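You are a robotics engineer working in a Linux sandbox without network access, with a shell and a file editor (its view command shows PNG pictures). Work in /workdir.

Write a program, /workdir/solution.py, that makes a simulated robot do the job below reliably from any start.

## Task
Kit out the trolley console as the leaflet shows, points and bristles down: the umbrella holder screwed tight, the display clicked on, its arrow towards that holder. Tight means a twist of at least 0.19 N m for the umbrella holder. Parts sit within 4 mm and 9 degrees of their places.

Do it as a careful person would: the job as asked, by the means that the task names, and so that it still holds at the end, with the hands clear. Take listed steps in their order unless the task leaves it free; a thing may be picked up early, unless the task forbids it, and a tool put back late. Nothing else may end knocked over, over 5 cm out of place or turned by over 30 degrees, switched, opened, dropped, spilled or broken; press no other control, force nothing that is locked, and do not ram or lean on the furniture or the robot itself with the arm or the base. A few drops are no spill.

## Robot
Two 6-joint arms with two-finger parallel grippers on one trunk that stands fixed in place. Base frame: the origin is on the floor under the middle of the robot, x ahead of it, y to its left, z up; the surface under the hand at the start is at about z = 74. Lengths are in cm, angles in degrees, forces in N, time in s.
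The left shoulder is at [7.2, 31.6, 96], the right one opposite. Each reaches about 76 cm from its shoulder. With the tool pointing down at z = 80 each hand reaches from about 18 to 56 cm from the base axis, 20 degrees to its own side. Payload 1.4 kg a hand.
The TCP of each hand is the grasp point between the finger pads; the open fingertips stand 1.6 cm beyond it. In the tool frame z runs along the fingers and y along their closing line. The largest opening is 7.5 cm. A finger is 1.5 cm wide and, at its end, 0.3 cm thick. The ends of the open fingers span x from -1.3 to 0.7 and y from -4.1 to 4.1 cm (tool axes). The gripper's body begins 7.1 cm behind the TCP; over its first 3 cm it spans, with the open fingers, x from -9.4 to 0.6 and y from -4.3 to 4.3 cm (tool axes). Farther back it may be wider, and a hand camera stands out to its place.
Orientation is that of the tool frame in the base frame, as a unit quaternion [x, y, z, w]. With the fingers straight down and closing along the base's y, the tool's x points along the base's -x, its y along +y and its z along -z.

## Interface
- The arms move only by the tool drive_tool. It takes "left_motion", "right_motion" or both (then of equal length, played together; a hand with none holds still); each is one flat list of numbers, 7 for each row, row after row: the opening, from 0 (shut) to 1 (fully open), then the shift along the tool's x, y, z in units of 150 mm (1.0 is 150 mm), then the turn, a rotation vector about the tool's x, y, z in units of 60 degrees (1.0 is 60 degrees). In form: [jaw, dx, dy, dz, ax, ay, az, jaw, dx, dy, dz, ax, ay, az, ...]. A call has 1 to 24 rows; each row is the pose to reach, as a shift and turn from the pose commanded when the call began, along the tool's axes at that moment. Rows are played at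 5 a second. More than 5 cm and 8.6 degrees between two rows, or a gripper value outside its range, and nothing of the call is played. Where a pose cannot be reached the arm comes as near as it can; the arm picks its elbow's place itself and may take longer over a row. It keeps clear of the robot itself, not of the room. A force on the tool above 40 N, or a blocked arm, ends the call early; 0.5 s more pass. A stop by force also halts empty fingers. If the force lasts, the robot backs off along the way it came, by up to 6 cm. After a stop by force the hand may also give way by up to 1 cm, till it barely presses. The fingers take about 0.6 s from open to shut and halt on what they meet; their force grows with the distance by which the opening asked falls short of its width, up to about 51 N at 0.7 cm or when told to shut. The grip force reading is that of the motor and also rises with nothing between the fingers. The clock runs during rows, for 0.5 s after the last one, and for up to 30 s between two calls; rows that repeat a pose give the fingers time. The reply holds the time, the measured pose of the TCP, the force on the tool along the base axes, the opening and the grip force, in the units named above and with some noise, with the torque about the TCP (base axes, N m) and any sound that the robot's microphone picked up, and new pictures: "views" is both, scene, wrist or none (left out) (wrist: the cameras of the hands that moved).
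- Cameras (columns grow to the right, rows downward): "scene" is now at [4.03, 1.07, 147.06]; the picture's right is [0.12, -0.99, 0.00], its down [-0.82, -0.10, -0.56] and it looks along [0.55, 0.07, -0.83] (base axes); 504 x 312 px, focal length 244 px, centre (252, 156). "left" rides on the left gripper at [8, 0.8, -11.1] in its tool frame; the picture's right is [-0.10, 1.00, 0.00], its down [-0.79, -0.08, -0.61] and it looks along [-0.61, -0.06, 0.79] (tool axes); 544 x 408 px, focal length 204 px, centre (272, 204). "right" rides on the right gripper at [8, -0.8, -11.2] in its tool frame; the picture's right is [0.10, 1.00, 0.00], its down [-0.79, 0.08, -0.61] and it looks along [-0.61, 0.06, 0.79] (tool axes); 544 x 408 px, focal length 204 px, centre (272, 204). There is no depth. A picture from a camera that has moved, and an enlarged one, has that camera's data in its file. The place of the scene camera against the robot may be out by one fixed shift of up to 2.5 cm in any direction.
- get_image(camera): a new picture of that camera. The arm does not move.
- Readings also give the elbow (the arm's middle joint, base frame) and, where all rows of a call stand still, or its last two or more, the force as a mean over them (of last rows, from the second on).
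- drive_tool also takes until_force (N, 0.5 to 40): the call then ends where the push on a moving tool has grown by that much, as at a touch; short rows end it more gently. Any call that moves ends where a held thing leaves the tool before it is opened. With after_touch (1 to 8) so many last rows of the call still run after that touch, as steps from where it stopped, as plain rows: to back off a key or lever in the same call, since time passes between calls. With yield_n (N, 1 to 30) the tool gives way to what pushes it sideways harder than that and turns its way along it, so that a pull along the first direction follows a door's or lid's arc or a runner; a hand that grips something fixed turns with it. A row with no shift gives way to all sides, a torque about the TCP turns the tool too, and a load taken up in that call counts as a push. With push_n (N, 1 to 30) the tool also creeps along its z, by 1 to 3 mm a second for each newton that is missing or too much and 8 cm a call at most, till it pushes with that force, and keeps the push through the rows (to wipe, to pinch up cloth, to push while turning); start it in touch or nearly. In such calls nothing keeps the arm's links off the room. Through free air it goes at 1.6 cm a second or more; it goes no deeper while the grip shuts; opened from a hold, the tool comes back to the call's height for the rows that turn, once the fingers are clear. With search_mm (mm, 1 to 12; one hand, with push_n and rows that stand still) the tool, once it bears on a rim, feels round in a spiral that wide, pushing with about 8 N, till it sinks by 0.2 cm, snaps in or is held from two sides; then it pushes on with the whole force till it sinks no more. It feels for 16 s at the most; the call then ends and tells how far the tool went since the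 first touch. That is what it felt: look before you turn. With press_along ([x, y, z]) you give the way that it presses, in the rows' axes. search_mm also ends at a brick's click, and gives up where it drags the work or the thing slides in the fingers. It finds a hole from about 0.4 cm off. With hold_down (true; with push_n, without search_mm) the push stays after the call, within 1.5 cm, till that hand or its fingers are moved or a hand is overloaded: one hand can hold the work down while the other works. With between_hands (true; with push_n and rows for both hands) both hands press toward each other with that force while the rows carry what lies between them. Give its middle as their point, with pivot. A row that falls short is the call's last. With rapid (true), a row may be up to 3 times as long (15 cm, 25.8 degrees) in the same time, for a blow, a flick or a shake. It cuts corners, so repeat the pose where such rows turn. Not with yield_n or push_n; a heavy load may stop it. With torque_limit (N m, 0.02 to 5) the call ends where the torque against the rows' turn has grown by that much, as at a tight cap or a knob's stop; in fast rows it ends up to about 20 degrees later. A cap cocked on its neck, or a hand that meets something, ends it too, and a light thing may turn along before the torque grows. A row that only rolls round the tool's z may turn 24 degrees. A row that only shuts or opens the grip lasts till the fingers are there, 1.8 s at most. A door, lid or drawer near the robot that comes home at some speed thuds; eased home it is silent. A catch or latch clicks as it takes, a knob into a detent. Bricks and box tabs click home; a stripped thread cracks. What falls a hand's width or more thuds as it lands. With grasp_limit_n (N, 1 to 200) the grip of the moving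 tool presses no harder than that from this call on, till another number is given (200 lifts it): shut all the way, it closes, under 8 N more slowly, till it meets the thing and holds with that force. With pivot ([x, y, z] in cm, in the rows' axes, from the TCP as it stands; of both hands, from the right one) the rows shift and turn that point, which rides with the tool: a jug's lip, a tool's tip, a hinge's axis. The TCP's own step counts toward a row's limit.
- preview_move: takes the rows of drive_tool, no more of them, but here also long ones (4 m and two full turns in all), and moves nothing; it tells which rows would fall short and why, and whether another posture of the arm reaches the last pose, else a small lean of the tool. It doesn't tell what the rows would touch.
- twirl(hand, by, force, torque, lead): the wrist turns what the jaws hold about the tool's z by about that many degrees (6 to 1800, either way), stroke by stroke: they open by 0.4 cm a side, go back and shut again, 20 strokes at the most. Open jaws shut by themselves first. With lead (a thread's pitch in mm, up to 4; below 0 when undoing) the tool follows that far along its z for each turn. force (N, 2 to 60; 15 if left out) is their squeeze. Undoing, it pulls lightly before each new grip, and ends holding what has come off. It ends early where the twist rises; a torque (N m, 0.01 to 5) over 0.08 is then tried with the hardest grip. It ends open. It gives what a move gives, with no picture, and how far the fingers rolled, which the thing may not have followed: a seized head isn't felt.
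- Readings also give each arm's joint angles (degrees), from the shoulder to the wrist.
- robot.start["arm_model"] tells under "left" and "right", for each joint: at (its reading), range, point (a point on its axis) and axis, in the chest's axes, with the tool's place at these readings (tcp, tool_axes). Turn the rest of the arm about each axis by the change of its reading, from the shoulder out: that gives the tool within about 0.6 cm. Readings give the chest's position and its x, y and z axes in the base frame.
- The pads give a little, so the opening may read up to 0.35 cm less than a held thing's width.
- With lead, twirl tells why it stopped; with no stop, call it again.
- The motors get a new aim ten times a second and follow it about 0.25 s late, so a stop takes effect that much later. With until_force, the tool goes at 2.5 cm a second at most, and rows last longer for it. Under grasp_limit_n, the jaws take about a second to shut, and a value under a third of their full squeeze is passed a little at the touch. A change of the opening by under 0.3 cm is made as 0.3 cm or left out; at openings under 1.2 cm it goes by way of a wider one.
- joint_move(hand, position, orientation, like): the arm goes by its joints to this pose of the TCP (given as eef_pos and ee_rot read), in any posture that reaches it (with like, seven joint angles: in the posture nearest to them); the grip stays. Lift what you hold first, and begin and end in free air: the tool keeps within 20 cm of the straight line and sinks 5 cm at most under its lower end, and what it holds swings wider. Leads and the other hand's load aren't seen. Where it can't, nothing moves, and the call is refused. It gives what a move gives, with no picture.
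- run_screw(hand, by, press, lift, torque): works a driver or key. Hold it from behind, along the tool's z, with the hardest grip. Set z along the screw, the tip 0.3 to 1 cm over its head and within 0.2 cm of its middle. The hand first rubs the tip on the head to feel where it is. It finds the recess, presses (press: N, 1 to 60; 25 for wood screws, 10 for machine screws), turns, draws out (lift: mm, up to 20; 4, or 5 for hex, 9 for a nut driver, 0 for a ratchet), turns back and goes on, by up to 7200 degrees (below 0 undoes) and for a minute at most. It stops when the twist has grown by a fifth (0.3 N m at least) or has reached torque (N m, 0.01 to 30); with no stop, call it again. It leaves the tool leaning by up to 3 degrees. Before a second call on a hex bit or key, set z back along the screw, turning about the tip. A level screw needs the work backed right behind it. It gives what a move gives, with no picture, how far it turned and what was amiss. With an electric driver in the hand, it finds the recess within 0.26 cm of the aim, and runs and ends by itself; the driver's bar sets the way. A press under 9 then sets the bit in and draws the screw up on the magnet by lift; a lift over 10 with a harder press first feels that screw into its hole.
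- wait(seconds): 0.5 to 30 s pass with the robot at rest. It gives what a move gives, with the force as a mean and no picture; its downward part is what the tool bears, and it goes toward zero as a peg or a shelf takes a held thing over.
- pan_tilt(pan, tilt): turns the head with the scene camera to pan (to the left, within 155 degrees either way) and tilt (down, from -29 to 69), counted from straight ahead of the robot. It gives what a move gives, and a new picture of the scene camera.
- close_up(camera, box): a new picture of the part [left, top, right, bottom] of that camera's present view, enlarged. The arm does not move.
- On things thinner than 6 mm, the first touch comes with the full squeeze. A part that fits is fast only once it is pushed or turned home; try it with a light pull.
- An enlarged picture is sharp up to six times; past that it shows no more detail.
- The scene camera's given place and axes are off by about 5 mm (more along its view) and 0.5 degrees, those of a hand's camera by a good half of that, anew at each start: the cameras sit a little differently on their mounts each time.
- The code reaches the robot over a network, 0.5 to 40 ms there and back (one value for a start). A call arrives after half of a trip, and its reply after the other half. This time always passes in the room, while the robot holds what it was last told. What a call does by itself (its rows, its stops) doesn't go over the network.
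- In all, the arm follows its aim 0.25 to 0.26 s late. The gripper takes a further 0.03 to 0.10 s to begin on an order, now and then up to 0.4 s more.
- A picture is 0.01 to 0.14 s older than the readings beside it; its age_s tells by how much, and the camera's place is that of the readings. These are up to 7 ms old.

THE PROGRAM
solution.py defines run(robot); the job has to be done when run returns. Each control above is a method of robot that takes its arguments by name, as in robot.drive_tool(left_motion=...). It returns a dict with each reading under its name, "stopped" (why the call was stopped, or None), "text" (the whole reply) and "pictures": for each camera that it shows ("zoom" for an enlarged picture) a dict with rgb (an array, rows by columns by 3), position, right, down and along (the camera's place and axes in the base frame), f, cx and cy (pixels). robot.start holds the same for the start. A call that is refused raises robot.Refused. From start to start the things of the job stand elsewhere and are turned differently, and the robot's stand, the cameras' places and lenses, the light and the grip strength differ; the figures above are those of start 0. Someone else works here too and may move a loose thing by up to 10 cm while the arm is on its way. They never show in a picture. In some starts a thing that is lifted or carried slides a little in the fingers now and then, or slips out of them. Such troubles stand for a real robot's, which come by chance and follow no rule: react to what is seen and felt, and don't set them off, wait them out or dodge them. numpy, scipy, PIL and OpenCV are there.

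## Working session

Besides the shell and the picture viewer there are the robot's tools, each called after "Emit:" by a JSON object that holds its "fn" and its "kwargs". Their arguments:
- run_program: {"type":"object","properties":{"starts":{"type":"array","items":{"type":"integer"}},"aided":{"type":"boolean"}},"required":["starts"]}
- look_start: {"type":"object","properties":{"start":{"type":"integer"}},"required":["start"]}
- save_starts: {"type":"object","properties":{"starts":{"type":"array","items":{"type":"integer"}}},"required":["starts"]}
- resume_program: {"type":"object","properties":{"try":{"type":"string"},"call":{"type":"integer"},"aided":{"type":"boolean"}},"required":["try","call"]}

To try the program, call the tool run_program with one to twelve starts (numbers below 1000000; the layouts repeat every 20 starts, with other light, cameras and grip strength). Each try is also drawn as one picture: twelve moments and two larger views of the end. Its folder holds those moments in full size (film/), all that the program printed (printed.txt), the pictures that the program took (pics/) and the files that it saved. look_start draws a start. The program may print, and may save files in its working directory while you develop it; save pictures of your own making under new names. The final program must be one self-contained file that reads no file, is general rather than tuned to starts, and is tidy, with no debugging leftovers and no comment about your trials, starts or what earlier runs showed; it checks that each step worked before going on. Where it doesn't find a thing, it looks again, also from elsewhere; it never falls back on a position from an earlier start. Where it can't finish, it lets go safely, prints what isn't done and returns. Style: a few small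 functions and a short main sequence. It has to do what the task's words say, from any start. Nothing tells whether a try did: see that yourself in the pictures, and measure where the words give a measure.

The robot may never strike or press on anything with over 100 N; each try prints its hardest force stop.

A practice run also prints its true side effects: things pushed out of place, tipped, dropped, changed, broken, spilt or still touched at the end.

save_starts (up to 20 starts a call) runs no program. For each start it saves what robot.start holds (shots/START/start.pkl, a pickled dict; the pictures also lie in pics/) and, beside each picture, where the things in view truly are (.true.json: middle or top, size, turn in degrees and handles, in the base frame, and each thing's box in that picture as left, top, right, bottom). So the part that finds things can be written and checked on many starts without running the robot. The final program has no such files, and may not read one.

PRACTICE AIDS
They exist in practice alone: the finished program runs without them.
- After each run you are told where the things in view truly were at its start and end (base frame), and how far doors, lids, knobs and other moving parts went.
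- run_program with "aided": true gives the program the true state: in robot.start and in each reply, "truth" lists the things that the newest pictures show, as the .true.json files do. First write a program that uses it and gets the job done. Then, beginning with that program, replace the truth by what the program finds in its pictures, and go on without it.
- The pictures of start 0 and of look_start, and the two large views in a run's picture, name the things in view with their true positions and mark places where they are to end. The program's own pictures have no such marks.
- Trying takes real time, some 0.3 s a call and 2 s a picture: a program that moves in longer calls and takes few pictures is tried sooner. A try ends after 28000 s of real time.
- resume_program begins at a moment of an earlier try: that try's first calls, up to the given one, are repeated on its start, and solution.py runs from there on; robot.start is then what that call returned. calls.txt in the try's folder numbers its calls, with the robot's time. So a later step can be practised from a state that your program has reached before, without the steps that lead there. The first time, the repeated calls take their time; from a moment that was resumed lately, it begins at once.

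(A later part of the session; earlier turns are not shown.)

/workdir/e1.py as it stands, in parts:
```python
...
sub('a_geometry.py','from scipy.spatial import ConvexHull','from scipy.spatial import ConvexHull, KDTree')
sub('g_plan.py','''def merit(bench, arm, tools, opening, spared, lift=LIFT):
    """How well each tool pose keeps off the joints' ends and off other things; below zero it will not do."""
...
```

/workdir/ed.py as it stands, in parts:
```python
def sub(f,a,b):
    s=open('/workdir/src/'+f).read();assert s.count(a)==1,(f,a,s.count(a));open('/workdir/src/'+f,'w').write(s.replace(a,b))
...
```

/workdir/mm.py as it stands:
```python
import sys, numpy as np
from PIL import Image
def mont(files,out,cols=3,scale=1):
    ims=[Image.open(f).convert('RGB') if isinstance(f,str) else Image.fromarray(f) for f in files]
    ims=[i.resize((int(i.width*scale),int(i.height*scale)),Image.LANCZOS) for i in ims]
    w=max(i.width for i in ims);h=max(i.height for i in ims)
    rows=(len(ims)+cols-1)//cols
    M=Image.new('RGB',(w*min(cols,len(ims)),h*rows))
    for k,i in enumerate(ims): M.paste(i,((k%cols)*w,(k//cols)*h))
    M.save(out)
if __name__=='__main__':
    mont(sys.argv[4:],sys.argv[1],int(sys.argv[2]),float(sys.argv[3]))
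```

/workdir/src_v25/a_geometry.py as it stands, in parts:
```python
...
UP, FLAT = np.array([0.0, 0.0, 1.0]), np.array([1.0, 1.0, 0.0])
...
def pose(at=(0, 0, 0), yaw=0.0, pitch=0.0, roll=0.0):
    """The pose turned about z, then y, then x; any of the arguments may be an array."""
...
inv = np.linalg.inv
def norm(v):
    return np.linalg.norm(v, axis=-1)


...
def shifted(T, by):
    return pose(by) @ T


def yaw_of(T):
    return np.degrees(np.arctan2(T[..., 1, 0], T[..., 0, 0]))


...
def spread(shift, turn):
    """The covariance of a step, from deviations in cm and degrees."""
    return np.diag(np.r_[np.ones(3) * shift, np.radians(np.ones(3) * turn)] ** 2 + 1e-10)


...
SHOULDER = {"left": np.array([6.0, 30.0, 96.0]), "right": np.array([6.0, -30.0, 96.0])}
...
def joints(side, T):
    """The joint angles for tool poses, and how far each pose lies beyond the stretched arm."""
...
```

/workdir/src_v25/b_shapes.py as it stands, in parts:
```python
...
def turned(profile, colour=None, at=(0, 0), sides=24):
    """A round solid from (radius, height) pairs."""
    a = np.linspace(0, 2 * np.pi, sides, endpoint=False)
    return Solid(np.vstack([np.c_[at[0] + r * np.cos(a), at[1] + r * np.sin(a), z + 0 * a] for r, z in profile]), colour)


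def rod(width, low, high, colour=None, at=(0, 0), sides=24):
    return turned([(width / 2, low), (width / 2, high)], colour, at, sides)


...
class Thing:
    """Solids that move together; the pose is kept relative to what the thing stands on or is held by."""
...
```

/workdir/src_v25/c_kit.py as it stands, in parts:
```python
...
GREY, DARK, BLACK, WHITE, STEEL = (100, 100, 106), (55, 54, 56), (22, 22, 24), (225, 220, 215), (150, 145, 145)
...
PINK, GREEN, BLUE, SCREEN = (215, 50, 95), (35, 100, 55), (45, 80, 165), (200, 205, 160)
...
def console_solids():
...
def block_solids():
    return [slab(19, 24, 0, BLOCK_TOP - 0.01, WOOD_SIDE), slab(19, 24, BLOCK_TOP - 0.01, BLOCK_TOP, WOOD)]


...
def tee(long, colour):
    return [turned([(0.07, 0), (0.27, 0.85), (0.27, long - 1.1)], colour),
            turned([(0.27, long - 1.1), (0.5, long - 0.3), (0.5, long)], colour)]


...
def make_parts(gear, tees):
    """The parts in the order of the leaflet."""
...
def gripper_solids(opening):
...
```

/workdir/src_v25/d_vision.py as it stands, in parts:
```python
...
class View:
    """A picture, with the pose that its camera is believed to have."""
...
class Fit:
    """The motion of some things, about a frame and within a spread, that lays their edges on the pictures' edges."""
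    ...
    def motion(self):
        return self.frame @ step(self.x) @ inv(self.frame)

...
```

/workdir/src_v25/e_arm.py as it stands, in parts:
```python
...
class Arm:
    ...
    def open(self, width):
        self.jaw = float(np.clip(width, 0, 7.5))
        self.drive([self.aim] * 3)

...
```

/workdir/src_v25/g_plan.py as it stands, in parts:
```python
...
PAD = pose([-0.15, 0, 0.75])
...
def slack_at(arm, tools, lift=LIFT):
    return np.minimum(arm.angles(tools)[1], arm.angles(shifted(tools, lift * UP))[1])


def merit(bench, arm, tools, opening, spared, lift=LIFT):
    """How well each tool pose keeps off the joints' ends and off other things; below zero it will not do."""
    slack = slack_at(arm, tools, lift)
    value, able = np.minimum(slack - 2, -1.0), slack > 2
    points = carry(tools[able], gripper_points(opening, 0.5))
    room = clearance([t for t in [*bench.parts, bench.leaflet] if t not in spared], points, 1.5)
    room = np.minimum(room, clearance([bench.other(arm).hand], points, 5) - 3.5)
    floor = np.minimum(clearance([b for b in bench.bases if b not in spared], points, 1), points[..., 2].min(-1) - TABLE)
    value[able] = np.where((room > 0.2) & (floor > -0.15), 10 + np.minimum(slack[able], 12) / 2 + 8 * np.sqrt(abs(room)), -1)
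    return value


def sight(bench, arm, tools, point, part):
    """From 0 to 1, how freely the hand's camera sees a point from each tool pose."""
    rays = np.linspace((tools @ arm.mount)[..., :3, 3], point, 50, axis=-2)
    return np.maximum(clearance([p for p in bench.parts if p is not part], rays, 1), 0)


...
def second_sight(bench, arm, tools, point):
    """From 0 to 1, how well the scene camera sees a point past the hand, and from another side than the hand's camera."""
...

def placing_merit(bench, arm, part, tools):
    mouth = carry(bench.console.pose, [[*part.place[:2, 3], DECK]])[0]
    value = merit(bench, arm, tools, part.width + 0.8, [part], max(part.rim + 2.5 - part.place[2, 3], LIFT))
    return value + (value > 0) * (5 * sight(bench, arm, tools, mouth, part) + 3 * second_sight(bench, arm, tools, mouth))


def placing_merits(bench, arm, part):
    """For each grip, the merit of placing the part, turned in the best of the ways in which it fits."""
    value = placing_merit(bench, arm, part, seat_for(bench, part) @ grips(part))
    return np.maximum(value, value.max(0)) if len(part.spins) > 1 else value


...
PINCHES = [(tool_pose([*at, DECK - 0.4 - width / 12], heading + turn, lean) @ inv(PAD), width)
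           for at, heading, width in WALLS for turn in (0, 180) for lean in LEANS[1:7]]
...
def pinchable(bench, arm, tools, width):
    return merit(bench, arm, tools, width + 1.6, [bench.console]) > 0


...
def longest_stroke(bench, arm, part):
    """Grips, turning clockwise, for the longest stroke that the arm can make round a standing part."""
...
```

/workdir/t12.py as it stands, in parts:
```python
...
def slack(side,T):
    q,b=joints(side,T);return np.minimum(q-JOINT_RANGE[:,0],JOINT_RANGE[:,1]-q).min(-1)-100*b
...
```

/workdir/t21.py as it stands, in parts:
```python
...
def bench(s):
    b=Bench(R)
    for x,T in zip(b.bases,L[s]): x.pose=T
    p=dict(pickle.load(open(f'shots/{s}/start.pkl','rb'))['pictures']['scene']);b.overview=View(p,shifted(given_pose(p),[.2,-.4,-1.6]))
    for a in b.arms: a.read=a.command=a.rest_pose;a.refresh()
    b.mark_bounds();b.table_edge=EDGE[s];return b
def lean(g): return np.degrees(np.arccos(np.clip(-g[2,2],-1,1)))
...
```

```bash
cd /workdir && W=170 X='route|look|brace' N=70 ./pt 43 "short tee 1" 027 | tail -n +12; ls runs/027*/w*.jpg | wc -l
```

```text
 [208] short tee 1 .72 96 [-.01 -.02 .02 -.3 .09 .19]
 peck 0 [. .]
 step [.03 .01 .08 .14 -.15 -.06] .13 [-.7 1.1 .9]
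 T 1 [('trolley c', [48.6, -4.6, 76.4], 0), ('short tee', [41.4, -12.6, 80.3], 1), ('pitch for', [41.7, -15.4, 78.6], 0)]
 step [.03 -.1 -.19 -.02 -.14 -.06] .16 [5.1 -5.1 2.]
 T 2 [('trolley c', [48.6, -4.6, 76.4], 0), ('short tee', [41.4, -12.5, 80.0], 1), ('pitch for', [41.7, -15.4, 78.6], 0)]
 step [.09 -.03 -.31 .12 -.3 -.11] .34 [2.2 -.6 5.6]
 T 3 [('trolley c', [48.6, -4.6, 76.4], 0), ('short tee', [41.4, -12.6, 79.9], 1), ('pitch for', [41.7, -15.4, 78.6], 0)]
 step [.13 .02 -.39 .04 -.38 -.13] .56 [-1.5 1.3 7.3]
 T 4 [('trolley c', [48.6, -4.6, 76.4], 0), ('short tee', [41.4, -12.6, 79.9], 0), ('pitch for', [41.7, -15.4, 78.6], 0)]
 step [.09 .49 -.48 1.2 -.27 -.33] .76 [-.4 -.6 8.]
 T 5 [('trolley c', [48.6, -4.6, 76.4], 0), ('short tee', [41.4, -12.8, 79.9], 4), ('pitch for', [41.7, -15.4, 78.6], 0)]
 step [.03 .59 -.54 1.13 -.23 -.15] .98 [-5.1 4.8 6.9]
 T 6 [('trolley c', [48.6, -4.6, 76.4], 0), ('short tee', [41.5, -12.8, 79.8], 6), ('pitch for', [41.7, -15.4, 78.6], 0)]
 step [-.07 .63 -.55 1.51 .22 -.1] 1.23 [1.4 -2.4 10.9]
 T 7 [('trolley c', [48.6, -4.6, 76.4], 0), ('short tee', [41.5, -12.9, 79.8], 7), ('pitch for', [41.7, -15.4, 78.6], 0)]
 step [-.16 .54 -.62 1.04 .4 .03] 1.41 [-2.5 .6 10.1]
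 T 8 [('trolley c', [48.6, -4.6, 76.4], 0), ('short tee', [41.4, -12.9, 79.8], 7), ('pitch for', [41.7, -15.4, 78.6], 0)]
 step [-.15 .46 -.9 .76 .17 .05] 1.79 [-1. -2.5 13.4]
 T 9 [('trolley c', [48.6, -4.6, 76.4], 0), ('short tee', [41.4, -12.9, 79.6], 7), ('pitch for', [41.7, -15.4, 78.6], 0)]
 step [-.1 .36 -1.39 .68 .37 -.32] 1.95 [-1. -2.9 14.4]
 T 10 [('trolley c', [48.6, -4.6, 76.4], 0), ('short tee', [41.4, -12.8, 79.2], 7), ('pitch for', [41.7, -15.4, 78.6], 0)]
 step [-.09 .24 -1.89 .36 -.2 -.25] 2.12 [-2.2 -.2 14.4]
 T 11 [('trolley c', [48.6, -4.6, 76.4], 0), ('short tee', [41.4, -12.8, 78.7], 8), ('pitch for', [41.7, -15.4, 78.6], 0)]
 step [-.03 .23 -2.14 .55 -.13 .03] 2.54 [. 1.3 20.3]
 T 12 [('trolley c', [48.6, -4.6, 76.4], 0), ('short tee', [41.4, -12.8, 78.6], 7), ('pitch for', [41.7, -15.4, 78.6], 0)]
 step [-.04 .22 -2.25 .55 -.13 .03] 2.73 [-3. 4. 22.5]
 T 13 [('trolley c', [48.6, -4.6, 76.4], 0), ('short tee', [41.5, -12.8, 78.6], 7), ('pitch for', [41.7, -15.4, 78.6], 0)]
 step [.02 .18 -2.45 .55 -.14 .03] 2.83 [-1.6 1.7 25.6]
 T 14 [('trolley c', [48.6, -4.6, 76.4], 0), ('short tee', [41.5, -12.8, 78.6], 8), ('pitch for', [41.7, -15.4, 78.6], 0)]
 step [-.01 .18 -2.63 .5 -.08 .14] 2.95 [-2.3 3. 27.5]
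 T 15 [('trolley c', [48.6, -4.6, 76.4], 0), ('short tee', [41.5, -12.8, 78.6], 9), ('pitch for', [41.7, -15.4, 78.6], 0)]
 step [-.03 .16 -2.92 .32 -.08 .22] 2.96 [-2.3 4.4 25.9]
 T 16 [('trolley c', [48.6, -4.6, 76.4], 0), ('short tee', [41.5, -12.8, 78.6], 10), ('pitch for', [41.7, -15.4, 78.6], 0)]
 step [-.07 .1 -3.09 .23 -.15 .2] 3.09 [-3.6 4.2 28.8]
 T 17 [('trolley c', [48.6, -4.6, 76.4], 0), ('short tee', [41.5, -12.8, 78.6], 10), ('pitch for', [41.7, -15.4, 78.6], 0)]
 step [-.02 .1 -3.17 .39 -.21 .35] 3.31 [-3. 3.9 32.3]
 T 18 [('trolley c', [48.6, -4.6, 76.4], 0), ('short tee', [41.5, -12.8, 78.5], 10), ('pitch for', [41.7, -15.4, 78.6], 0)]
relaxed [-.09 .82 -1.91 1.82 -.03 .09] [-6.5 5.9 7.9]
 T 19 [('trolley c', [48.6, -4.6, 76.4], 0), ('short tee', [41.5, -12.8, 78.5], 10), ('pitch for', [41.7, -15.4, 78.6], 0)]
 [210] seated short tee 1 .48 58 [.01 .02 .16 -1.37 .59 .03]
True
real 73.61 cpu 3.67 pics 31
 
19
```

```bash
cd /workdir && d=runs/027_start43; python3 mm.py /tmp/a.jpg 3 0.9 $d/w04.jpg $d/w08.jpg $d/w11.jpg $d/w14.jpg $d/w18.jpg $d/w19.jpg
```

```text
(no output)
```

View /tmp/a.jpg

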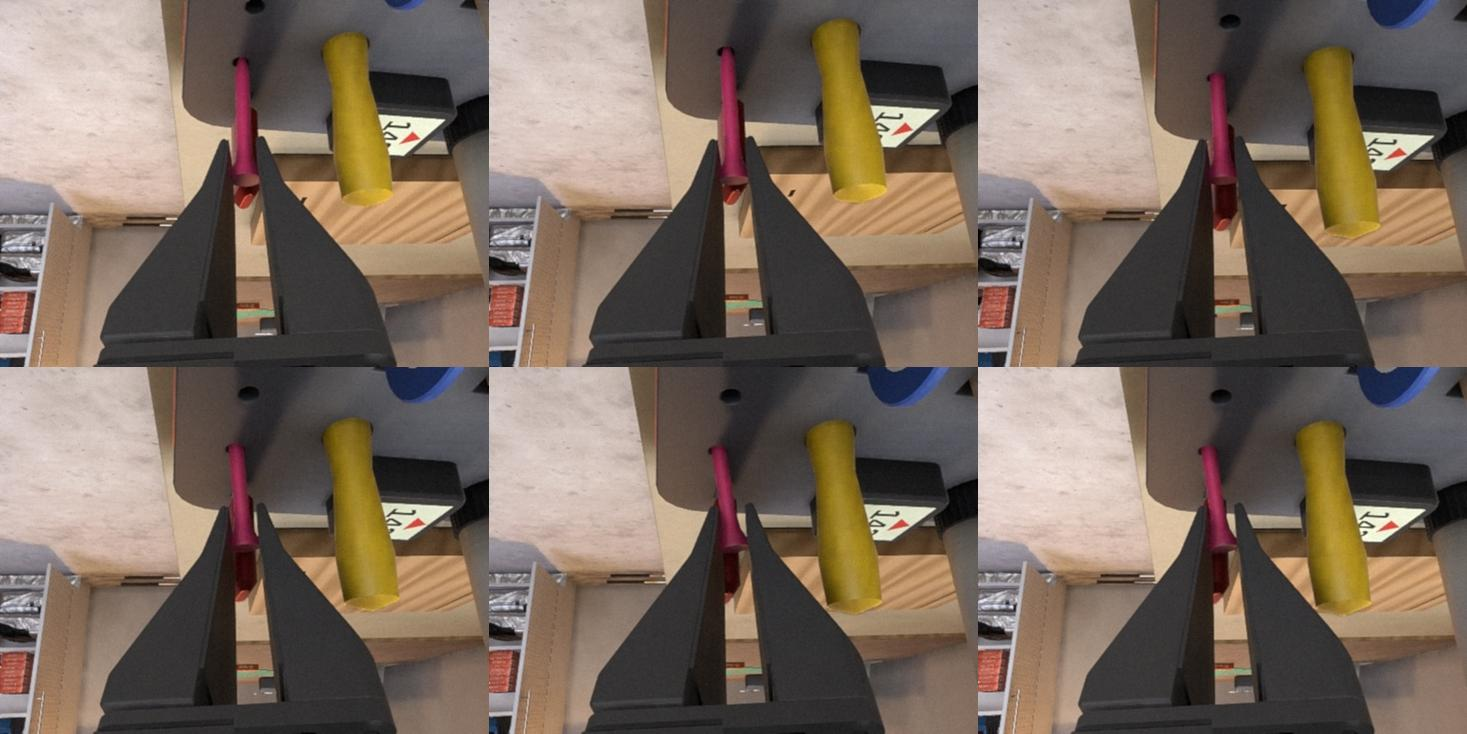

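```bash
cd /workdir && cat > t32.py <<'EOF'
import glob,re,sys,collections,numpy as np
for key in sys.argv[2:]:
    D=collections.defaultdict(list)
    for f in sorted(sum([glob.glob(f'runs/{r}_*/printed.txt') for r in sys.argv[1].split(',')],[])):
        for m in re.finditer(r'\[(\d+)\] '+key+r' (.*?) (\d\.\d\d) (\d+) \[(.*?)\]',open(f).read()):
            D[m[2]].append((float(m[3]),f.split('/')[1].split('start')[1]+':'+m[1],np.array(m[5].split(),float),int(m[4])))
    print(key)
    for k,v in D.items():
        v.sort(key=lambda r:r[0]);X=np.array([r[2] for r in v])
        print(f'{k:16}',f'med {np.median([r[0] for r in v]):.2f} n {min(r[3] for r in v)}',*[f'{r[0]:.2f}({r[1]})' for r in v[:3]],f'z {X[:,2].min():.2f}..{X[:,2].max():.2f} tilt {np.linalg.norm(X[:,3:5],axis=1).max():.1f}')
EOF
python3 t32.py 021,025 seated confirm
```

```text
seated
umbrella holder  med 0.65 n 391 0.43(23:45) 0.53(40:24) 0.58(27:27) z -0.15..0.62 tilt 1.0
display          med 0.66 n 211 0.61(24:65) 0.64(23:58) 0.64(27:47) z 0.08..0.14 tilt 0.5
orange ball      med 0.84 n 100 0.69(52:59) 0.72(51:66) 0.77(35:59) z -0.01..0.20 tilt 2.1
yellow ball      med 0.94 n 89 0.74(51:78) 0.86(46:78) 0.87(52:71) z 0.08..0.19 tilt 2.1
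white ball       med 0.93 n 85 0.84(51:90) 0.89(52:83) 0.90(27:86) z 0.05..0.19 tilt 1.6
score card       med 0.81 n 205 0.49(59:104) 0.68(44:104) 0.69(45:106) z -0.16..0.22 tilt 3.4
laser finder     med 0.86 n 441 0.80(45:118) 0.81(27:125) 0.83(35:120) z -0.03..0.07 tilt 1.1
marker pen       med 0.88 n 143 0.84(29:136) 0.84(40:128) 0.85(28:138) z -0.10..0.02 tilt 0.8
score pencil     med 0.85 n 75 0.67(50:137) 0.72(45:142) 0.78(52:149) z -0.14..0.14 tilt 2.7
blue chip        med 0.77 n 69 0.65(29:160) 0.66(23:194) 0.67(43:159) z -0.09..0.05 tilt 1.9
red chip         med 0.84 n 68 0.76(27:176) 0.79(52:175) 0.81(40:164) z -0.05..0.09 tilt 1.8
groove cleaner   med 0.83 n 110 0.76(45:178) 0.77(40:176) 0.77(54:171) z -0.21..-0.01 tilt 1.1
pitch fork       med 0.85 n 111 0.79(22:194) 0.79(35:199) 0.80(36:200) z 0.02..0.14 tilt 2.9
short tee 1      med 0.73 n 35 0.61(51:210) 0.67(28:212) 0.67(36:212) z -0.07..0.30 tilt 1.3
short tee 2      med 0.72 n 41 0.59(51:222) 0.63(29:222) 0.65(45:215) z 0.03..0.22 tilt 1.4
long tee 1       med 0.74 n 67 0.68(35:238) 0.69(33:227) 0.70(36:237) z 0.07..0.25 tilt 1.8
long tee 2       med 0.73 n 58 0.69(27:248) 0.69(44:241) 0.70(28:248) z 0.10..0.25 tilt 1.8
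long tee 3       med 0.73 n 70 0.66(29:258) 0.67(51:259) 0.69(23:297) z 0.08..0.30 tilt 1.6
long tee 4       med 0.77 n 65 0.68(52:275) 0.74(46:302) 0.75(40:261) z -0.02..0.20 tilt 2.0
confirm
umbrella holder  med 0.70 n 175 0.65(59:264) 0.66(41:264) 0.68(40:262) z -0.02..0.04 tilt 1.3
display          med 0.82 n 144 0.66(46:304) 0.66(52:277) 0.71(47:267) z 0.00..0.02 tilt 0.7
orange ball      med 0.91 n 52 0.76(40:264) 0.77(52:278) 0.83(46:305) z -0.02..0.06 tilt 0.1
yellow ball      med 0.95 n 61 0.89(41:267) 0.89(52:279) 0.91(46:306) z -0.01..0.05 tilt 0.1
white ball       med 0.96 n 67 0.93(45:268) 0.95(40:266) 0.95(51:276) z 0.00..0.02 tilt 0.1
score card       med 0.91 n 200 0.40(52:281) 0.87(40:267) 0.90(41:269) z -0.03..0.04 tilt 2.3
laser finder     med 0.83 n 176 0.80(45:270) 0.81(47:272) 0.82(44:272) z -0.01..0.02 tilt 1.6
marker pen       med 0.87 n 49 0.81(41:271) 0.81(45:271) 0.83(40:269) z -0.02..0.01 tilt 1.0
score pencil     med 0.73 n 40 0.40(50:269) 0.65(51:280) 0.70(45:272) z -0.01..0.01 tilt 0.7
blue chip        med 0.92 n 33 0.85(52:285) 0.89(46:312) 0.90(41:273) z -0.02..0.00 tilt 0.4
red chip         med 0.94 n 32 0.88(40:272) 0.88(51:282) 0.88(54:267) z -0.01..0.01 tilt 0.4
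groove cleaner   med 0.89 n 46 0.81(45:275) 0.82(54:268) 0.85(40:273) z -0.01..0.01 tilt 0.6
pitch fork       med 0.90 n 49 0.40(51:284) 0.43(59:276) 0.63(46:315) z -0.02..0.03 tilt 1.2
short tee 1      med 0.65 n 23 0.05(43:215) 0.17(43:216) 0.38(43:221) z -0.01..0.02 tilt 0.5
short tee 2      med 0.66 n 22 0.18(43:274) 0.20(43:232) 0.62(52:290) z -0.06..0.25 tilt 1.2
long tee 1       med 0.66 n 31 0.55(45:279) 0.58(40:277) 0.61(47:281) z -0.01..0.01 tilt 0.7
long tee 2       med 0.67 n 31 0.17(43:248) 0.18(43:291) 0.59(40:278) z -0.09..0.12 tilt 1.2
long tee 3       med 0.56 n 31 0.21(43:294) 0.21(43:295) 0.22(43:257) z -0.03..0.09 tilt 0.7
long tee 4       med 0.66 n 32 0.00(43:271) 0.58(40:280) 0.61(43:272) z -0.01..0.17 tilt 0.8
```

```bash
cd /workdir && python3 - <<'EOF'
import cv2,numpy as np,glob
def crop(f,S=330):
    im=cv2.imread(f);m=((im[...,1]>200)&(im[...,0]<120)&(im[...,2]<120))|((im[...,0]>190)&(im[...,2]>190)&(im[...,1]<90))
    ys,xs=np.nonzero(m);c=np.array([np.median(xs),np.median(ys)]);h=int(max(np.ptp(np.percentile(xs,[3,97])),np.ptp(np.percentile(ys,[3,97])))*.8+20)
    return cv2.resize(cv2.getRectSubPix(im,(2*h,2*h),tuple(map(float,c))),(S,S),interpolation=cv2.INTER_CUBIC)
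fs=['025_start51/f0210_0','025_start51/f0222_0','025_start45/f0215_0','025_start51/f0259_0','025_start45/f0279_0','025_start52/f0281_0','025_start50/f0269_0','025_start51/f0284_0','025_start59/f0276_0','025_start59/f0104_0','025_start59/f0104_1','025_start40/f0280_0']
I=[crop('runs/'+f+'.jpg') for f in fs]
cv2.imwrite('/tmp/a.jpg',np.vstack([np.hstack(I[k:k+4]) for k in (0,4,8)]))
EOF
```

```text
(no output)
```

View /tmp/a.jpg

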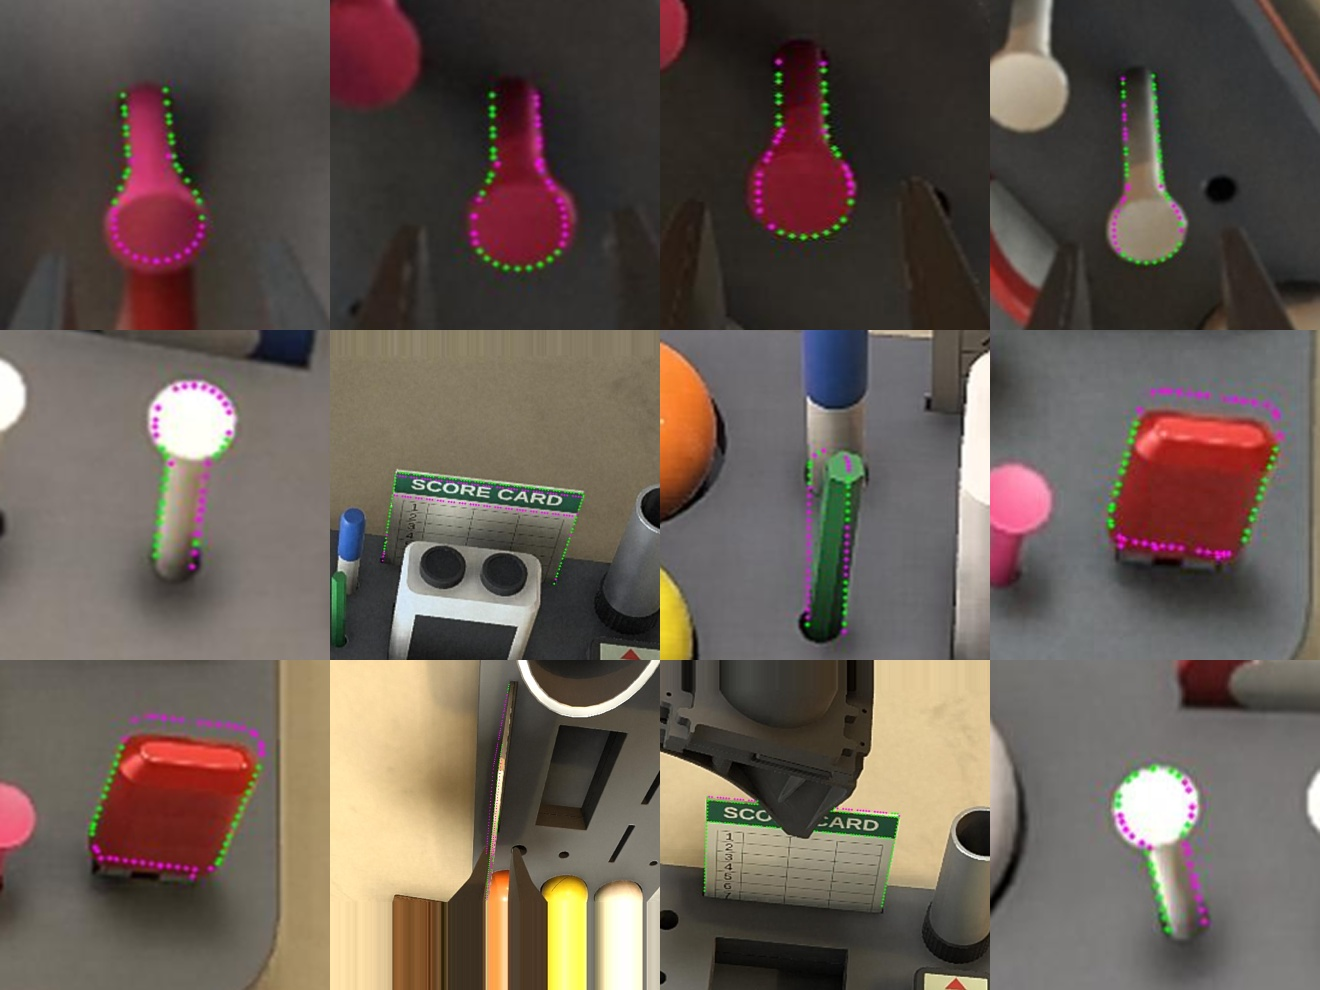

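```bash
cd /workdir && cat dev.py | head -30; grep -l kept.pkl t*.py; cat $(grep -l kept.pkl t*.py | tail -1) | head -40
```

```text
import glob,pickle,time,collections,sys
for f in sorted(glob.glob('/workdir/src/[a-y]_*.py')): exec(compile(open(f).read(),f,'exec'))
from mm import mont
exec(open('/workdir/src/debug.py').read())
np.set_printoptions(precision=2,suppress=True,linewidth=170)
def draw(fit,k=0,s=2):
    e=fit.edges[k];im=cv2.resize(e.view.rgb,None,fx=s,fy=s,interpolation=cv2.INTER_CUBIC)
    off,cl=e.offsets(fit.motion,2)
    for u,o,c in zip(e.view.pixels(carry(fit.motion,e.points)),off,cl):
        cv2.circle(im,tuple(np.round(((u+.5)*s-.5)*16).astype(int)),14,(0,255,0) if c>.3 and abs(o)<1 else (255,0,255),-1,cv2.LINE_AA,4)
    return im
def read_pose(r,side):
    T=np.eye(4);T[:3,:3]=Rotation.from_quat(r[side+'_ee_rot']).as_matrix();T[:3,3]=r[side+'_eef_pos'];return T
```

```bash
cd /workdir && cat > t33.py <<'EOF'
from dev import *
def solids_of(name,y,top):
    if name=='console': return CS
    if name.endswith('block'): return BS
    if name=='limb': return [rod(8,-3,top,sides=8)]
    if name=='hand':
        o=min(np.arange(0,7.6,.1),key=lambda o:abs(gripper_solids(round(o,1))[3].points[:,1].min()-y));return gripper_solids(round(o,1))
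    return P[name].solids
CS,BS=console_solids(),block_solids();P={p.name:p for p in make_parts(None,None)}
def load(k):
    others=[Thing(n,solids_of(n,y,top),T) for n,T,y,top in k['others']]
    views=[View(dict(rgb=cv2.imdecode(j,1),f=f,cx=c[0]+.5,cy=c[1]+.5),C) for j,f,c,C in k['views']]
    return views,others
if __name__=='__main__':
    K=[k for s in (40,41,44,45,47,50,51,54,59) for k in pickle.load(open(f'runs/025_start{s}/kept.pkl','rb')) if 'tee' in k['name']][::5]
    D=[(k,*load(k)) for k in K]
    for r,h0,h1,rs in [(.5,1.1,.3,.27),(.55,1.1,.3,.27),(.55,1.1,.15,.27),(.55,.9,.15,.27),(.55,1.,.05,.27),(.55,.8,.1,.27),(.56,.9,.1,.28),(.55,.9,.15,.26)]:
        R=[]
        for k,views,others in D:
            L,c=(5.4,PINK) if 'short' in k['name'] else (7.,WHITE)
            t=Thing('t',[turned([(0.07,0),(rs,.85),(rs,L-h0)],c),turned([(rs,L-h0),(r,L-h1),(r,L)],c)],k['pose'])
            f=Fit(views,[t],others,k['frame'],spread(.12,1.5));R.append([f.seen,(f.motion@t.pose)[2,3]-t.pose[2,3],norm(((f.motion@t.pose)-t.pose)[:2,3])])
        R=np.array(R);print(r,h0,h1,rs,R.mean(0).round(3).tolist(),R[:,0].min().round(2))
EOF
time python3 t33.py
```

```text
0.5 1.1 0.3 0.27 [0.8, 0.005, 0.012] 0.57
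0.55 1.1 0.3 0.27 [0.798, -0.021, 0.014] 0.58
0.55 1.1 0.15 0.27 [0.808, -0.022, 0.014] 0.59
0.55 0.9 0.15 0.27 [0.81, -0.023, 0.015] 0.59
0.55 1.0 0.05 0.27 [0.809, -0.023, 0.015] 0.58
0.55 0.8 0.1 0.27 [0.797, -0.024, 0.014] 0.58
0.56 0.9 0.1 0.28 [0.816, -0.03, 0.019] 0.57
0.55 0.9 0.15 0.26 [0.785, -0.022, 0.017] 0.55
real	0m12.830s
user	0m12.289s
sys	0m0.595s
```

```bash
cd /workdir && W=200 N=60 ./pt 45 "umbrella" 025 | grep -v -E "step|reach" | tail -32
```

```text
 wind 92.53 93.33 [.04 .06 .03]
 wind 91.33 92.19 [-.07 -.09 .03]
 wind 90.13 91.06 [-.08 -.15 .04]
 wind 88.93 90.08 [-.06 -.16 .01]
 wind 87.73 89.11 [-.05 -.17 .03]
 wind 86.53 87.33 [-.01 .16 .1]
 wind 85.33 86.04 [-.01 -.04 .04]
 wind 84.13 84.98 [-.19 . .05]
 wind 82.93 83.51 [.03 .01 .04]
 wind 81.73 82.22 [.16 .11 .06]
 wind 80.53 81.49 [-.02 -.05 .01]
 wind 79.33 80.11 [-.16 .2 .1]
 turn False [-.01 -.01 -.03 -.01 .08 -.77] [6.8 1.8 .3] [-.16 .2 .1]
 turn False [.14 .03 -.22 -.36 .41 -.62] [4.6 1.4 5.7] [-.24 .25 .05]
 turn False [.11 -.02 -.12 -.45 .18 -.62] [6.7 1.7 2.4] [-.15 .28 .03]
 turn False [.02 -.03 -.12 -.14 -. -.69] [5. 2. 3.5] [-.17 .08 .05]
 turn False [.08 .01 -.22 -.14 .15 -1.1] [3.9 2. 4.5] [-.15 .01 .1]
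 turn False [.13 -.05 -.16 -.22 .08 -1.1] [-1.9 . 4.2] [.02 -.34 .1]
 turn False [.16 -.04 -.27 -.14 .16 -1.1] [3.7 1.1 4.] [-.07 -.26 .08]
 turn False [.16 -.09 -.2 -.13 .16 -.78] [5.8 .9 3.4] [.08 .09 .13]
 turn False [.11 -.04 -.19 -.07 .07 -1.26] [5. 2.1 3.] [-.09 .03 .1]
 turn False [.15 -.07 -.22 .02 -.01 -.85] [3.9 .5 4.] [-.08 .11 .05]
 turn False [.07 -.01 -.18 .02 .15 -.78] [4.8 2.1 4.7] [-.19 .2 .08]
 turn False [.13 -.06 -.21 -.14 -. -.94] [-3.8 -1.2 2.8] [-.04 -.17 .1]
 turn False [.09 -.05 -.21 .03 .31 -.86] [7.3 1.9 3.7] [-.19 .43 .06]
 turn False [.19 -.04 -.15 -.06 .07 -1.1] [4.2 -.1 5.5] [-.15 -.09 .08]
 turn False [.18 -.01 -.24 -.05 .23 -.94] [4.7 .4 3.5] [-.1 -.1 .07]
 turn False [.16 -.04 -.2 .1 .22 -1.26] [2.1 .4 5.9] [-.06 -.41 .05]
 turn False [.2 -.05 -.26 .03 .15 -.94] [5.3 1.5 4.6] [-.07 .25 .08]
 turn False [.15 .01 -.26 -.04 .39 -.94] [4.5 .9 6.7] [-.19 .13 .05]
 turn False [.17 .01 -.23 -.14 .16 -1.1] [5.6 1.4 4.] [-.03 .01 .11]
 turn False [.22 .01 -.19 -.13 .32 -.94] [6.3 1.1 4.5] [-.24 .31 .07]
```

```bash
cd /workdir && W=200 N=160 ./pt 45 "umbrella" 025 | grep -v -E "step|reach|turn False|wind" | cut -c1-170; grep -h "^stroke" runs/025*/printed.txt runs/021*/printed.txt | tr '\n' ' '; for d in runs/025*; do grep -c "^ turn" $d/printed.txt; done | tr '\n' ' '
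```

```text
===== umbrella holder call 58 clock 118.30
umbrella holder heading 150 lean 8.00 merit 129.40
 [13] waiting umbrella holder .66 129 [.03 -.08 -. . -. .05]
gripped 3.31 49.90
 [16] umbrella holder .64 399 [.05 .07 -.03 .47 -. -.11]
lifted 3.31 [.6 -.4 -2.7] [-.04 .03 -.23]
 refind console .82 [43.53 -3.1] -102.31
hover 33.80 [21.55 43.26 69.74 62.39 -4.17 -40.92]
 [19] umbrella holder .59 411 [.04 -. .15 -.08 -.63 -.14]
 [21] umbrella holder .58 405 [.02 -.01 -.03 .02 -.04 -.19]
 peck 0 [. .]
 [23] umbrella holder .57 405 [-. -. -.01 -.13 .01 -.13]
 peck 1 [. .]
 [25] seated umbrella holder .61 417 [.04 . .59 -.07 -.26 -.68]
 [27] waiting console .87 578 [. -. -. -. . -.]
stroke 3 0
 [30] waiting umbrella holder .64 119 [.01 .01 . -. . -.02]
 TEXT 107 stopped in row 3 (right hand): the torque grew by the amount asked; the commanded pose is now the measured one
stroke 3 0 stroke 4 0 stroke 32 8 stroke 5 0 stroke 3 0 stroke 3 0 stroke 4 0 stroke 5 0 stroke 5 0 stroke 4 0 stroke 14 0 stroke 4 0 stroke 4 0 stroke 32 8 stroke 8 0 stroke 9 22 stroke 32 0 stroke 32 0 stroke 32 0 stroke 32 0 stroke 28 15 stroke 32 8 stroke 32 8 127 81 8 61 125 81 62 63 83 19 81 82 
```

```bash
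cd /workdir && grep -h -A12 "^def steadying" src_v21/*.py src_v19/*.py | head -30; grep -h -A4 "^WALLS" src_v19/*.py;  ./lg 45 025 | grep -B4 -A14 "row 1 steps" | head -30 | cut -c1-170; cat t27.py | head -40
```

```text
 wind 73.79 79.86 [-.06 -.16 .22]
 wind 72.59 79.71 [-.06 -.42 .27]
 wind 71.39 79.24 [-.33 .16 .32]
 turn False [-.09 .07 -.03 .09 1.32 -7.8] [7. 3.4 2.] [-.33 .16 .32]
Trouble: row 1 steps farther than a row can; nothing moved
Traceback (most recent call last):
 File "solution.py", line 1499, in persist
 task(bench, *things)
 ~~~~^^^^^^^^^^^^^^^^
 File "solution.py", line 1439, in put
 screw(bench)
 ~~~~~^^^^^^^
 File "solution.py", line 1425, in screw
 arm.drive(way[abs(wrap(yaw_of(way) - yaw_of(arm.aim))).argmin()::-1])
 ~~~~~~~~~^^^^^^^^^^^^^^^^^^^^^^^^^^^^^^^^^^^^^^^^^^^^^^^^^^^^^^^^^^^^
 File "solution.py", line 691, in drive
 self.take(self.robot.drive_tool(**{self.side + "_motion": rows.round(5).ravel().tolist()}, **how))
 ~~~~~~~~~~~~~~~~~~~~~^^^^^^^^^^^^^^^^^^^^^^^^^^^^^^^^^^^^^^^^^^^^^^^^^^^^^^^^^^^^^^^^^^
 File "solution.py", line 1551, in call
--
 ~~~~~~~~~~~~^^
Refused: row 1 steps farther than a row can; nothing moved

route 1 97.35 [.74 1.4 3.5 3.5 3.5 3.5 3.5 3.5 3.5 3.5]
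route 1 114.00 [.22 .41 2.35 3.5 3.5 3.5 3.5 3.5 3.5 3.5]
 refind console .77 [43.87 -3.15] -101.15
 refind gear block .77 [45.71 -28.63] -103.53
from t21 import *
import resource
def sim(b,rng):
    o=[]
    for k in range(7):
        r=next_drag(b)
        if r is None: break
        arm,g,w,path=r
        room=table_room(b,b.console,path,b.leaflet)
        b.console.pose=path[-1]@pose(rng.normal(0,.3,3)*FLAT,rng.normal(0,1.2))
        T=b.console.pose
        o.append(f'{arm.side[0]}{w:.0f}/{lean(g):.0f}({g[0,3]:.0f},{g[1,3]:.0f}) n{len(path)} r{room[0].min():.1f} i{room[1].min():.0f}>({T[0,3]:.0f},{T[1,3]:.0f},{yaw_of(T):.0f})')
    return o
def feas(b):
    o=[];G=b.gear_block.pose
    for p in b.parts:
        g=choose_grip(b,b.arm_for(p),p)
        while g is None and p in (b.card,b.finder) and o.count('tow')<2:
            b.gear_block.pose=towing_path(b)[-1];g=choose_grip(b,b.arm_for(p),p);o.append('tow')
        if g is None: o.append('NO '+p.name)
        p.parent,p.local=b.console,p.place
        if p is b.finder: b.gear_block.pose=G
    return o
def displace(b,rng,base):
    for k in range(200):
        a=rng.uniform(0,6.28);T=shifted(base.pose,rng.uniform(4,10)*np.array([np.cos(a),np.sin(a),0]))@pose(yaw=rng.uniform(-20,20))
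        r,i=table_room(b,base,T[None],b.leaflet)
        if r[0]>0.3 and i[0]>0: base.pose=T;return
if __name__=='__main__':
  for s in eval(sys.argv[1]):
    b=bench(s%20);t=time.time();rng=np.random.default_rng(s)
    if s>=20: displace(b,rng,b.bases[s//1000])
    T=b.console.pose
    o=sim(b,rng)
    print(s,f'({T[0,3]:.0f},{T[1,3]:.0f},{yaw_of(T):.0f}) {time.time()-t:.0f}s',resource.getrusage(0).ru_maxrss//1024,*o,*feas(b),flush=True)
```

```bash
cd /workdir && grep -h -A10 "^def screw" src_v21/h*.py; grep -h -B1 -A3 "WALLS =" src_v21/*.py; grep -h "^pinch" runs/021*/printed.txt | tail -12; cat t21.py | head -24
```

```text
def screw(bench):
    """Turn the holder down its stud, stroke by stroke, while the other hand holds the console."""
    arm, part = bench.right, bench.holder
    helper, pinch, width, _ = choose_pinch(bench, [bench.left], bench.console.pose[None])
    reach(bench, helper, bench.console, pinch, width + 1.8, 4)
    helper.open(0)
    stroke = longest_stroke(bench, arm, part)
    reach(bench, arm, part, stroke[0], part.width + 1.2, 4)
    way = part.pose @ stroke
    for _ in range(600 // len(way)):
        arm.open(0)
pinch right 4.60 13 13
pinch right 4.60 8 9
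pinch left 4.60 3 3
pinch left 4.60 14 24
pinch left 4.60 17 25
pinch right 4.60 9 9
pinch left 4.60 19 19
pinch left 4.60 12 12
pinch left 4.60 24 25
pinch left 4.60 2 2
pinch left 4.60 18 24
pinch left 4.60 7 7
from dev import *
import dev,os
from t12 import L,EDGE
class R: start=pickle.load(open('shots/0/start.pkl','rb'))
dev.say=lambda *a:0
def bench(s):
    b=Bench(R)
    for x,T in zip(b.bases,L[s]): x.pose=T
    p=dict(pickle.load(open(f'shots/{s}/start.pkl','rb'))['pictures']['scene']);b.overview=View(p,shifted(given_pose(p),[.2,-.4,-1.6]))
    for a in b.arms: a.read=a.command=a.rest_pose;a.refresh()
    b.mark_bounds();b.table_edge=EDGE[s];return b
def lean(g): return np.degrees(np.arccos(np.clip(-g[2,2],-1,1)))
if __name__=='__main__':
  G=pickle.load(open('goals.pkl','rb')) if os.path.exists('goals.pkl') else {}
  print(' '*31,' '.join(p.name.split()[-1 if p.name[-1]>'9' else 0][:3] for p in make_parts(0,0)))
  for s in range(20):
    b=bench(s)
    if s not in G: G[s]=console_path(b)[-1]
    b.console.pose=G[s];o=[];e=[]
    for p in b.parts:
        g=choose_grip(b,b.arm_for(p),p)
        if g is None and p in (b.card,b.finder):
            dev.say=lambda *a:e.extend(np.round(np.r_[a[1:]],1));b.gear_block.pose=towing_path(b)[-1];dev.say=lambda *a:0;g=choose_grip(b,b.arm_for(p),p)
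        v=g is not None
```

```bash
cd /workdir && python3 - <<'EOF'
from ed import *
sub('c_kit.py','''    return [turned([(0.07, 0), (0.27, 0.85), (0.27, long - 1.1)], colour),
            turned([(0.27, long - 1.1), (0.5, long - 0.3), (0.5, long)], colour)]''','''    return [turned([(0.07, 0), (0.275, 0.85), (0.275, long - 0.9)], colour),
            turned([(0.275, long - 0.9), (0.56, long - 0.1), (0.56, long)], colour)]''')
sub('g_plan.py','''    value[able] = np.where((room > 0.2) & (floor > -0.15), 10 + np.minimum(slack[able], 12) / 2 + 8 * np.sqrt(abs(room)), -1)
''','''    ease = 10 + np.minimum(slack[able], 12) / 2 + 8 * np.sqrt(np.maximum(room, 0))
    value[able] = np.where((room > 0.2) & (floor > -0.15), ease, ease / 50 - 1)
''')
sub('g_plan.py','''def placing_merit(''','''def straight_push(arm, tools):
    """From 0 to 1, how nearly the pads lie in the plane of the arm, where a push does not bend the wrist aside."""
    shoulder = pose(SHOULDER[arm.side], joints(arm.side, tools)[0][..., 0])
    return 1 / (1 + (inv(shoulder) @ tools @ PAD)[..., 1, 3] ** 2 / 2)


def placing_merit(''')
sub('g_plan.py','''    return value + (value > 0) * (5 * sight(bench, arm, tools, mouth, part) + 3 * second_sight(bench, arm, tools, mouth))
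''','''    bonus = 5 * sight(bench, arm, tools, mouth, part) + 3 * second_sight(bench, arm, tools, mouth) + 5 * straight_push(arm, tools)
    return value + np.where(value > 0, bonus, bonus / 50)
''')
sub('g_plan.py','''if len(part.spins) > 1 else value''','''if len(part.spins) > 1 and part.parent is not bench.console else value''')
EOF
cat > t34.py <<'EOF'
from t21 import *
b=bench(5)
h=b.holder;h.parent,h.local=b.console,shifted(h.place,.5*UP)
for x,y,yaw in [(40.5,-3,-95),(43.5,-3,-102),(48.5,-5.6,-94),(43,-10.8,-94),(41,0,-110),(46,0,-85),(50,-10,-110),(44,-3,-80)]:
    b.console.pose=pose([x,y,74],yaw);o={}
    for g,w in PINCHES:
        b.left.hand.pose=b.left.rest_pose
        if pinchable(b,b.left,b.console.pose[None]@g,w)[0] and slack_at(b.left,b.console.pose@g)>6:
            b.left.hand.pose=b.console.pose@g;b.left.hand.solids=gripper_solids(w)
            p=(g@PAD)[:2,3];o.setdefault(f'({p[0]:.0f},{p[1]:.0f},{yaw_of(g)%360-180:.0f})',[]).append(f'{lean(g):.0f}:{len(longest_stroke(b,b.right,h))}')
    print(x,y,yaw,*[k+','.join(v[:1]+v[1:][-1:]) for k,v in o.items()])
EOF
time python3 t34.py
```

```text
40.5 -3 -95 (0,6,0)15:0,46:10 (-10,-8,0)8:32,46:32 (-10,-3,0)8:32,46:32 (-10,3,0)8:32,38:32 (-10,8,0)8:32,38:32 (-10,8,180)8:13 (-13,-5,90)8:32,46:32 (-13,0,90)8:32,46:32 (-13,5,90)8:32,46:32
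43.5 -3 -102 (0,6,0)30:0,46:9 (-10,-8,0)8:32,46:32 (-10,-8,180)8:32 (-10,-3,0)8:32,38:32 (-10,-3,180)8:27,15:26 (-10,3,0)8:32,30:32 (-10,3,180)8:12,22:0 (-10,8,0)30:32,38:32 (-13,-5,90)8:32,46:32 (-13,0,90)8:32,46:32 (-13,5,90)8:32,46:32
48.5 -5.6 -94 (-10,-8,0)8:28,46:28 (-10,-3,0)8:28,30:28 (-10,3,0)15:28,30:28 (-13,-5,90)8:28,46:28 (-13,0,90)8:28,46:28 (-13,5,90)15:28,46:28
43 -10.8 -94 (0,6,0)46:5 (-10,-8,0)8:7,46:7 (-10,-3,0)8:7,46:7 (-10,3,0)8:7,30:7 (-10,8,0)38:7 (-13,-5,90)8:7,46:7 (-13,0,90)8:7,46:7 (-13,5,90)15:7,46:7
41 0 -110 (0,6,0)15:0,30:0 (-10,-8,0)8:32,46:32 (-10,-8,180)8:32,30:32 (-10,-3,0)8:32,38:32 (-10,-3,180)8:25,30:32 (-10,3,0)8:32,30:32 (-10,3,180)15:5,38:0 (-10,8,0)8:32,38:32 (-10,8,180)15:2 (-13,-5,90)8:32,46:32
46 0 -85 (-10,-8,0)8:25,46:25 (-10,-3,0)8:23,30:25 (-10,3,0)8:25,15:25 (-13,-5,90)8:25,46:25
50 -10 -110 (-10,-8,0)8:8,22:8 (-10,-8,180)8:8,22:8 (-10,-3,0)30:8,46:8 (-13,-5,90)8:8,46:8 (-13,0,90)22:8,46:8 (-13,5,90)38:8,46:8
44 -3 -80 (0,6,0)22:0,38:6 (-10,-8,0)8:32,46:32 (-10,-3,0)8:32,46:32 (-10,3,0)8:32,46:32 (-10,8,0)8:32,22:32 (-13,-5,90)8:32,46:32 (-13,0,90)8:32,46:32
real	0m8.165s
user	0m10.947s
sys	0m0.639s
```

```bash
cd /workdir && grep -h -B8 -A22 "^def choose_pinch" src_v21/g*.py; grep -h "^pinch" runs/025*/printed.txt | cut -c1-34 | sort | uniq -c
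```

```text
    say("console goal", poses[nodes[0], :2, 3], yaw_of(poses[nodes[0]]), cost[nodes[0]], room[nodes].min(), inside[nodes].min(), len(nodes))  #D
    return np.array([start, *poses[nodes[-2::-1]]])


# where the console's walls can be pinched: the place, the heading of the closing line's normal, and the wall's thickness
PINCHES = [((0.5, 6.48), 0, 4.6), ((-10.2, 2.7), 0, 1.0), ((-10.2, -2.7), 0, 1.0)] + [((-12.96, y), 90, 1.1) for y in (-5.4, 0, 5.4)]


def choose_pinch(bench, arms, path):
    """The arm and the grip that take the console farthest along the path."""
    found = []
    for arm in arms:
        for at, heading, width in PINCHES:
            options = (tool_pose([*at, DECK - 0.4 - width / 12], [[heading], [heading + 180]], LEANS[1:7]) @ inv(PAD)).reshape(-1, 4, 4)
            able = merit(bench, arm, path @ options[:, None], width + 1.6, [bench.console], 3) > 0
            for grip, count in zip(options, np.cumprod(able, 1).sum(1)):
                found.append(((count - 1) * (2 + width) - abs(grip[2, 0] - 0.35) - abs(at[1]) / 10, arm, grip, width, count))
    return max(found, key=lambda f: f[0])[1:]


def towing_path(bench):
    """Poses through which the gear block trails after the cleaner till card and finder are easily reached."""
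    block, arm, handle = bench.gear_block, bench.right, bench.cleaner.home[:3, 3] * FLAT
    pulls = np.mgrid[-24:4:2, -16:17:2, 0:1].reshape(3, -1).T
    yaw, paths = np.full(len(pulls), yaw_of(block.pose)), []
    for t in np.linspace(0, 1, 11):
        paths.append(pose(carry(block.pose, [handle]) + pulls * [t * t, t * (2 - t), 0], yaw) @ pose(-handle))
        yaw = yaw + np.degrees((pulls * [t, 1 - t, 0] * paths[-1][:, :3, 0]).sum(1) / 5.5 / TRAIL)
    room, inside = np.array([table_room(bench, block, poses) for poses in paths[1:]]).min(0)
    value = -norm(pulls) / 3 + 10 * np.minimum(room - 1.2, 0) + np.minimum(inside, 0) + 20 * np.minimum(inside + 5, 0)
    for part in {bench.card, bench.finder} & set(bench.group(block)):
      1 pinch left 1.10 [-12.96  -0.25] 11
      1 pinch left 4.60 [-0.08  6.48] 19 [
      1 pinch left 4.60 [0.08 6.48] 24 [42
      1 pinch right 1.10 [-12.96   0.58] 6
      1 pinch right 1.10 [-9.62  8.2 ] 20 
      1 pinch right 1.10 [-9.62  8.2 ] 22 
      1 pinch right 4.60 [0.75 6.48] 10 [3
      1 pinch right 4.60 [0.75 6.48] 4 [43
      1 pinch right 4.60 [0.75 6.48] 4 [44
      1 pinch right 4.60 [0.75 6.48] 8 [ 4
      1 pinch right 4.60 [0.84 6.48] 5 [42
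      1 pinch right 4.60 [0.92 6.48] 11 [4
      1 pinch right 4.60 [0.92 6.48] 15 [4
      2 pinch right 4.60 [1.   6.48] 12 [4
      1 pinch right 4.60 [1.08 6.48] 11 [4
```

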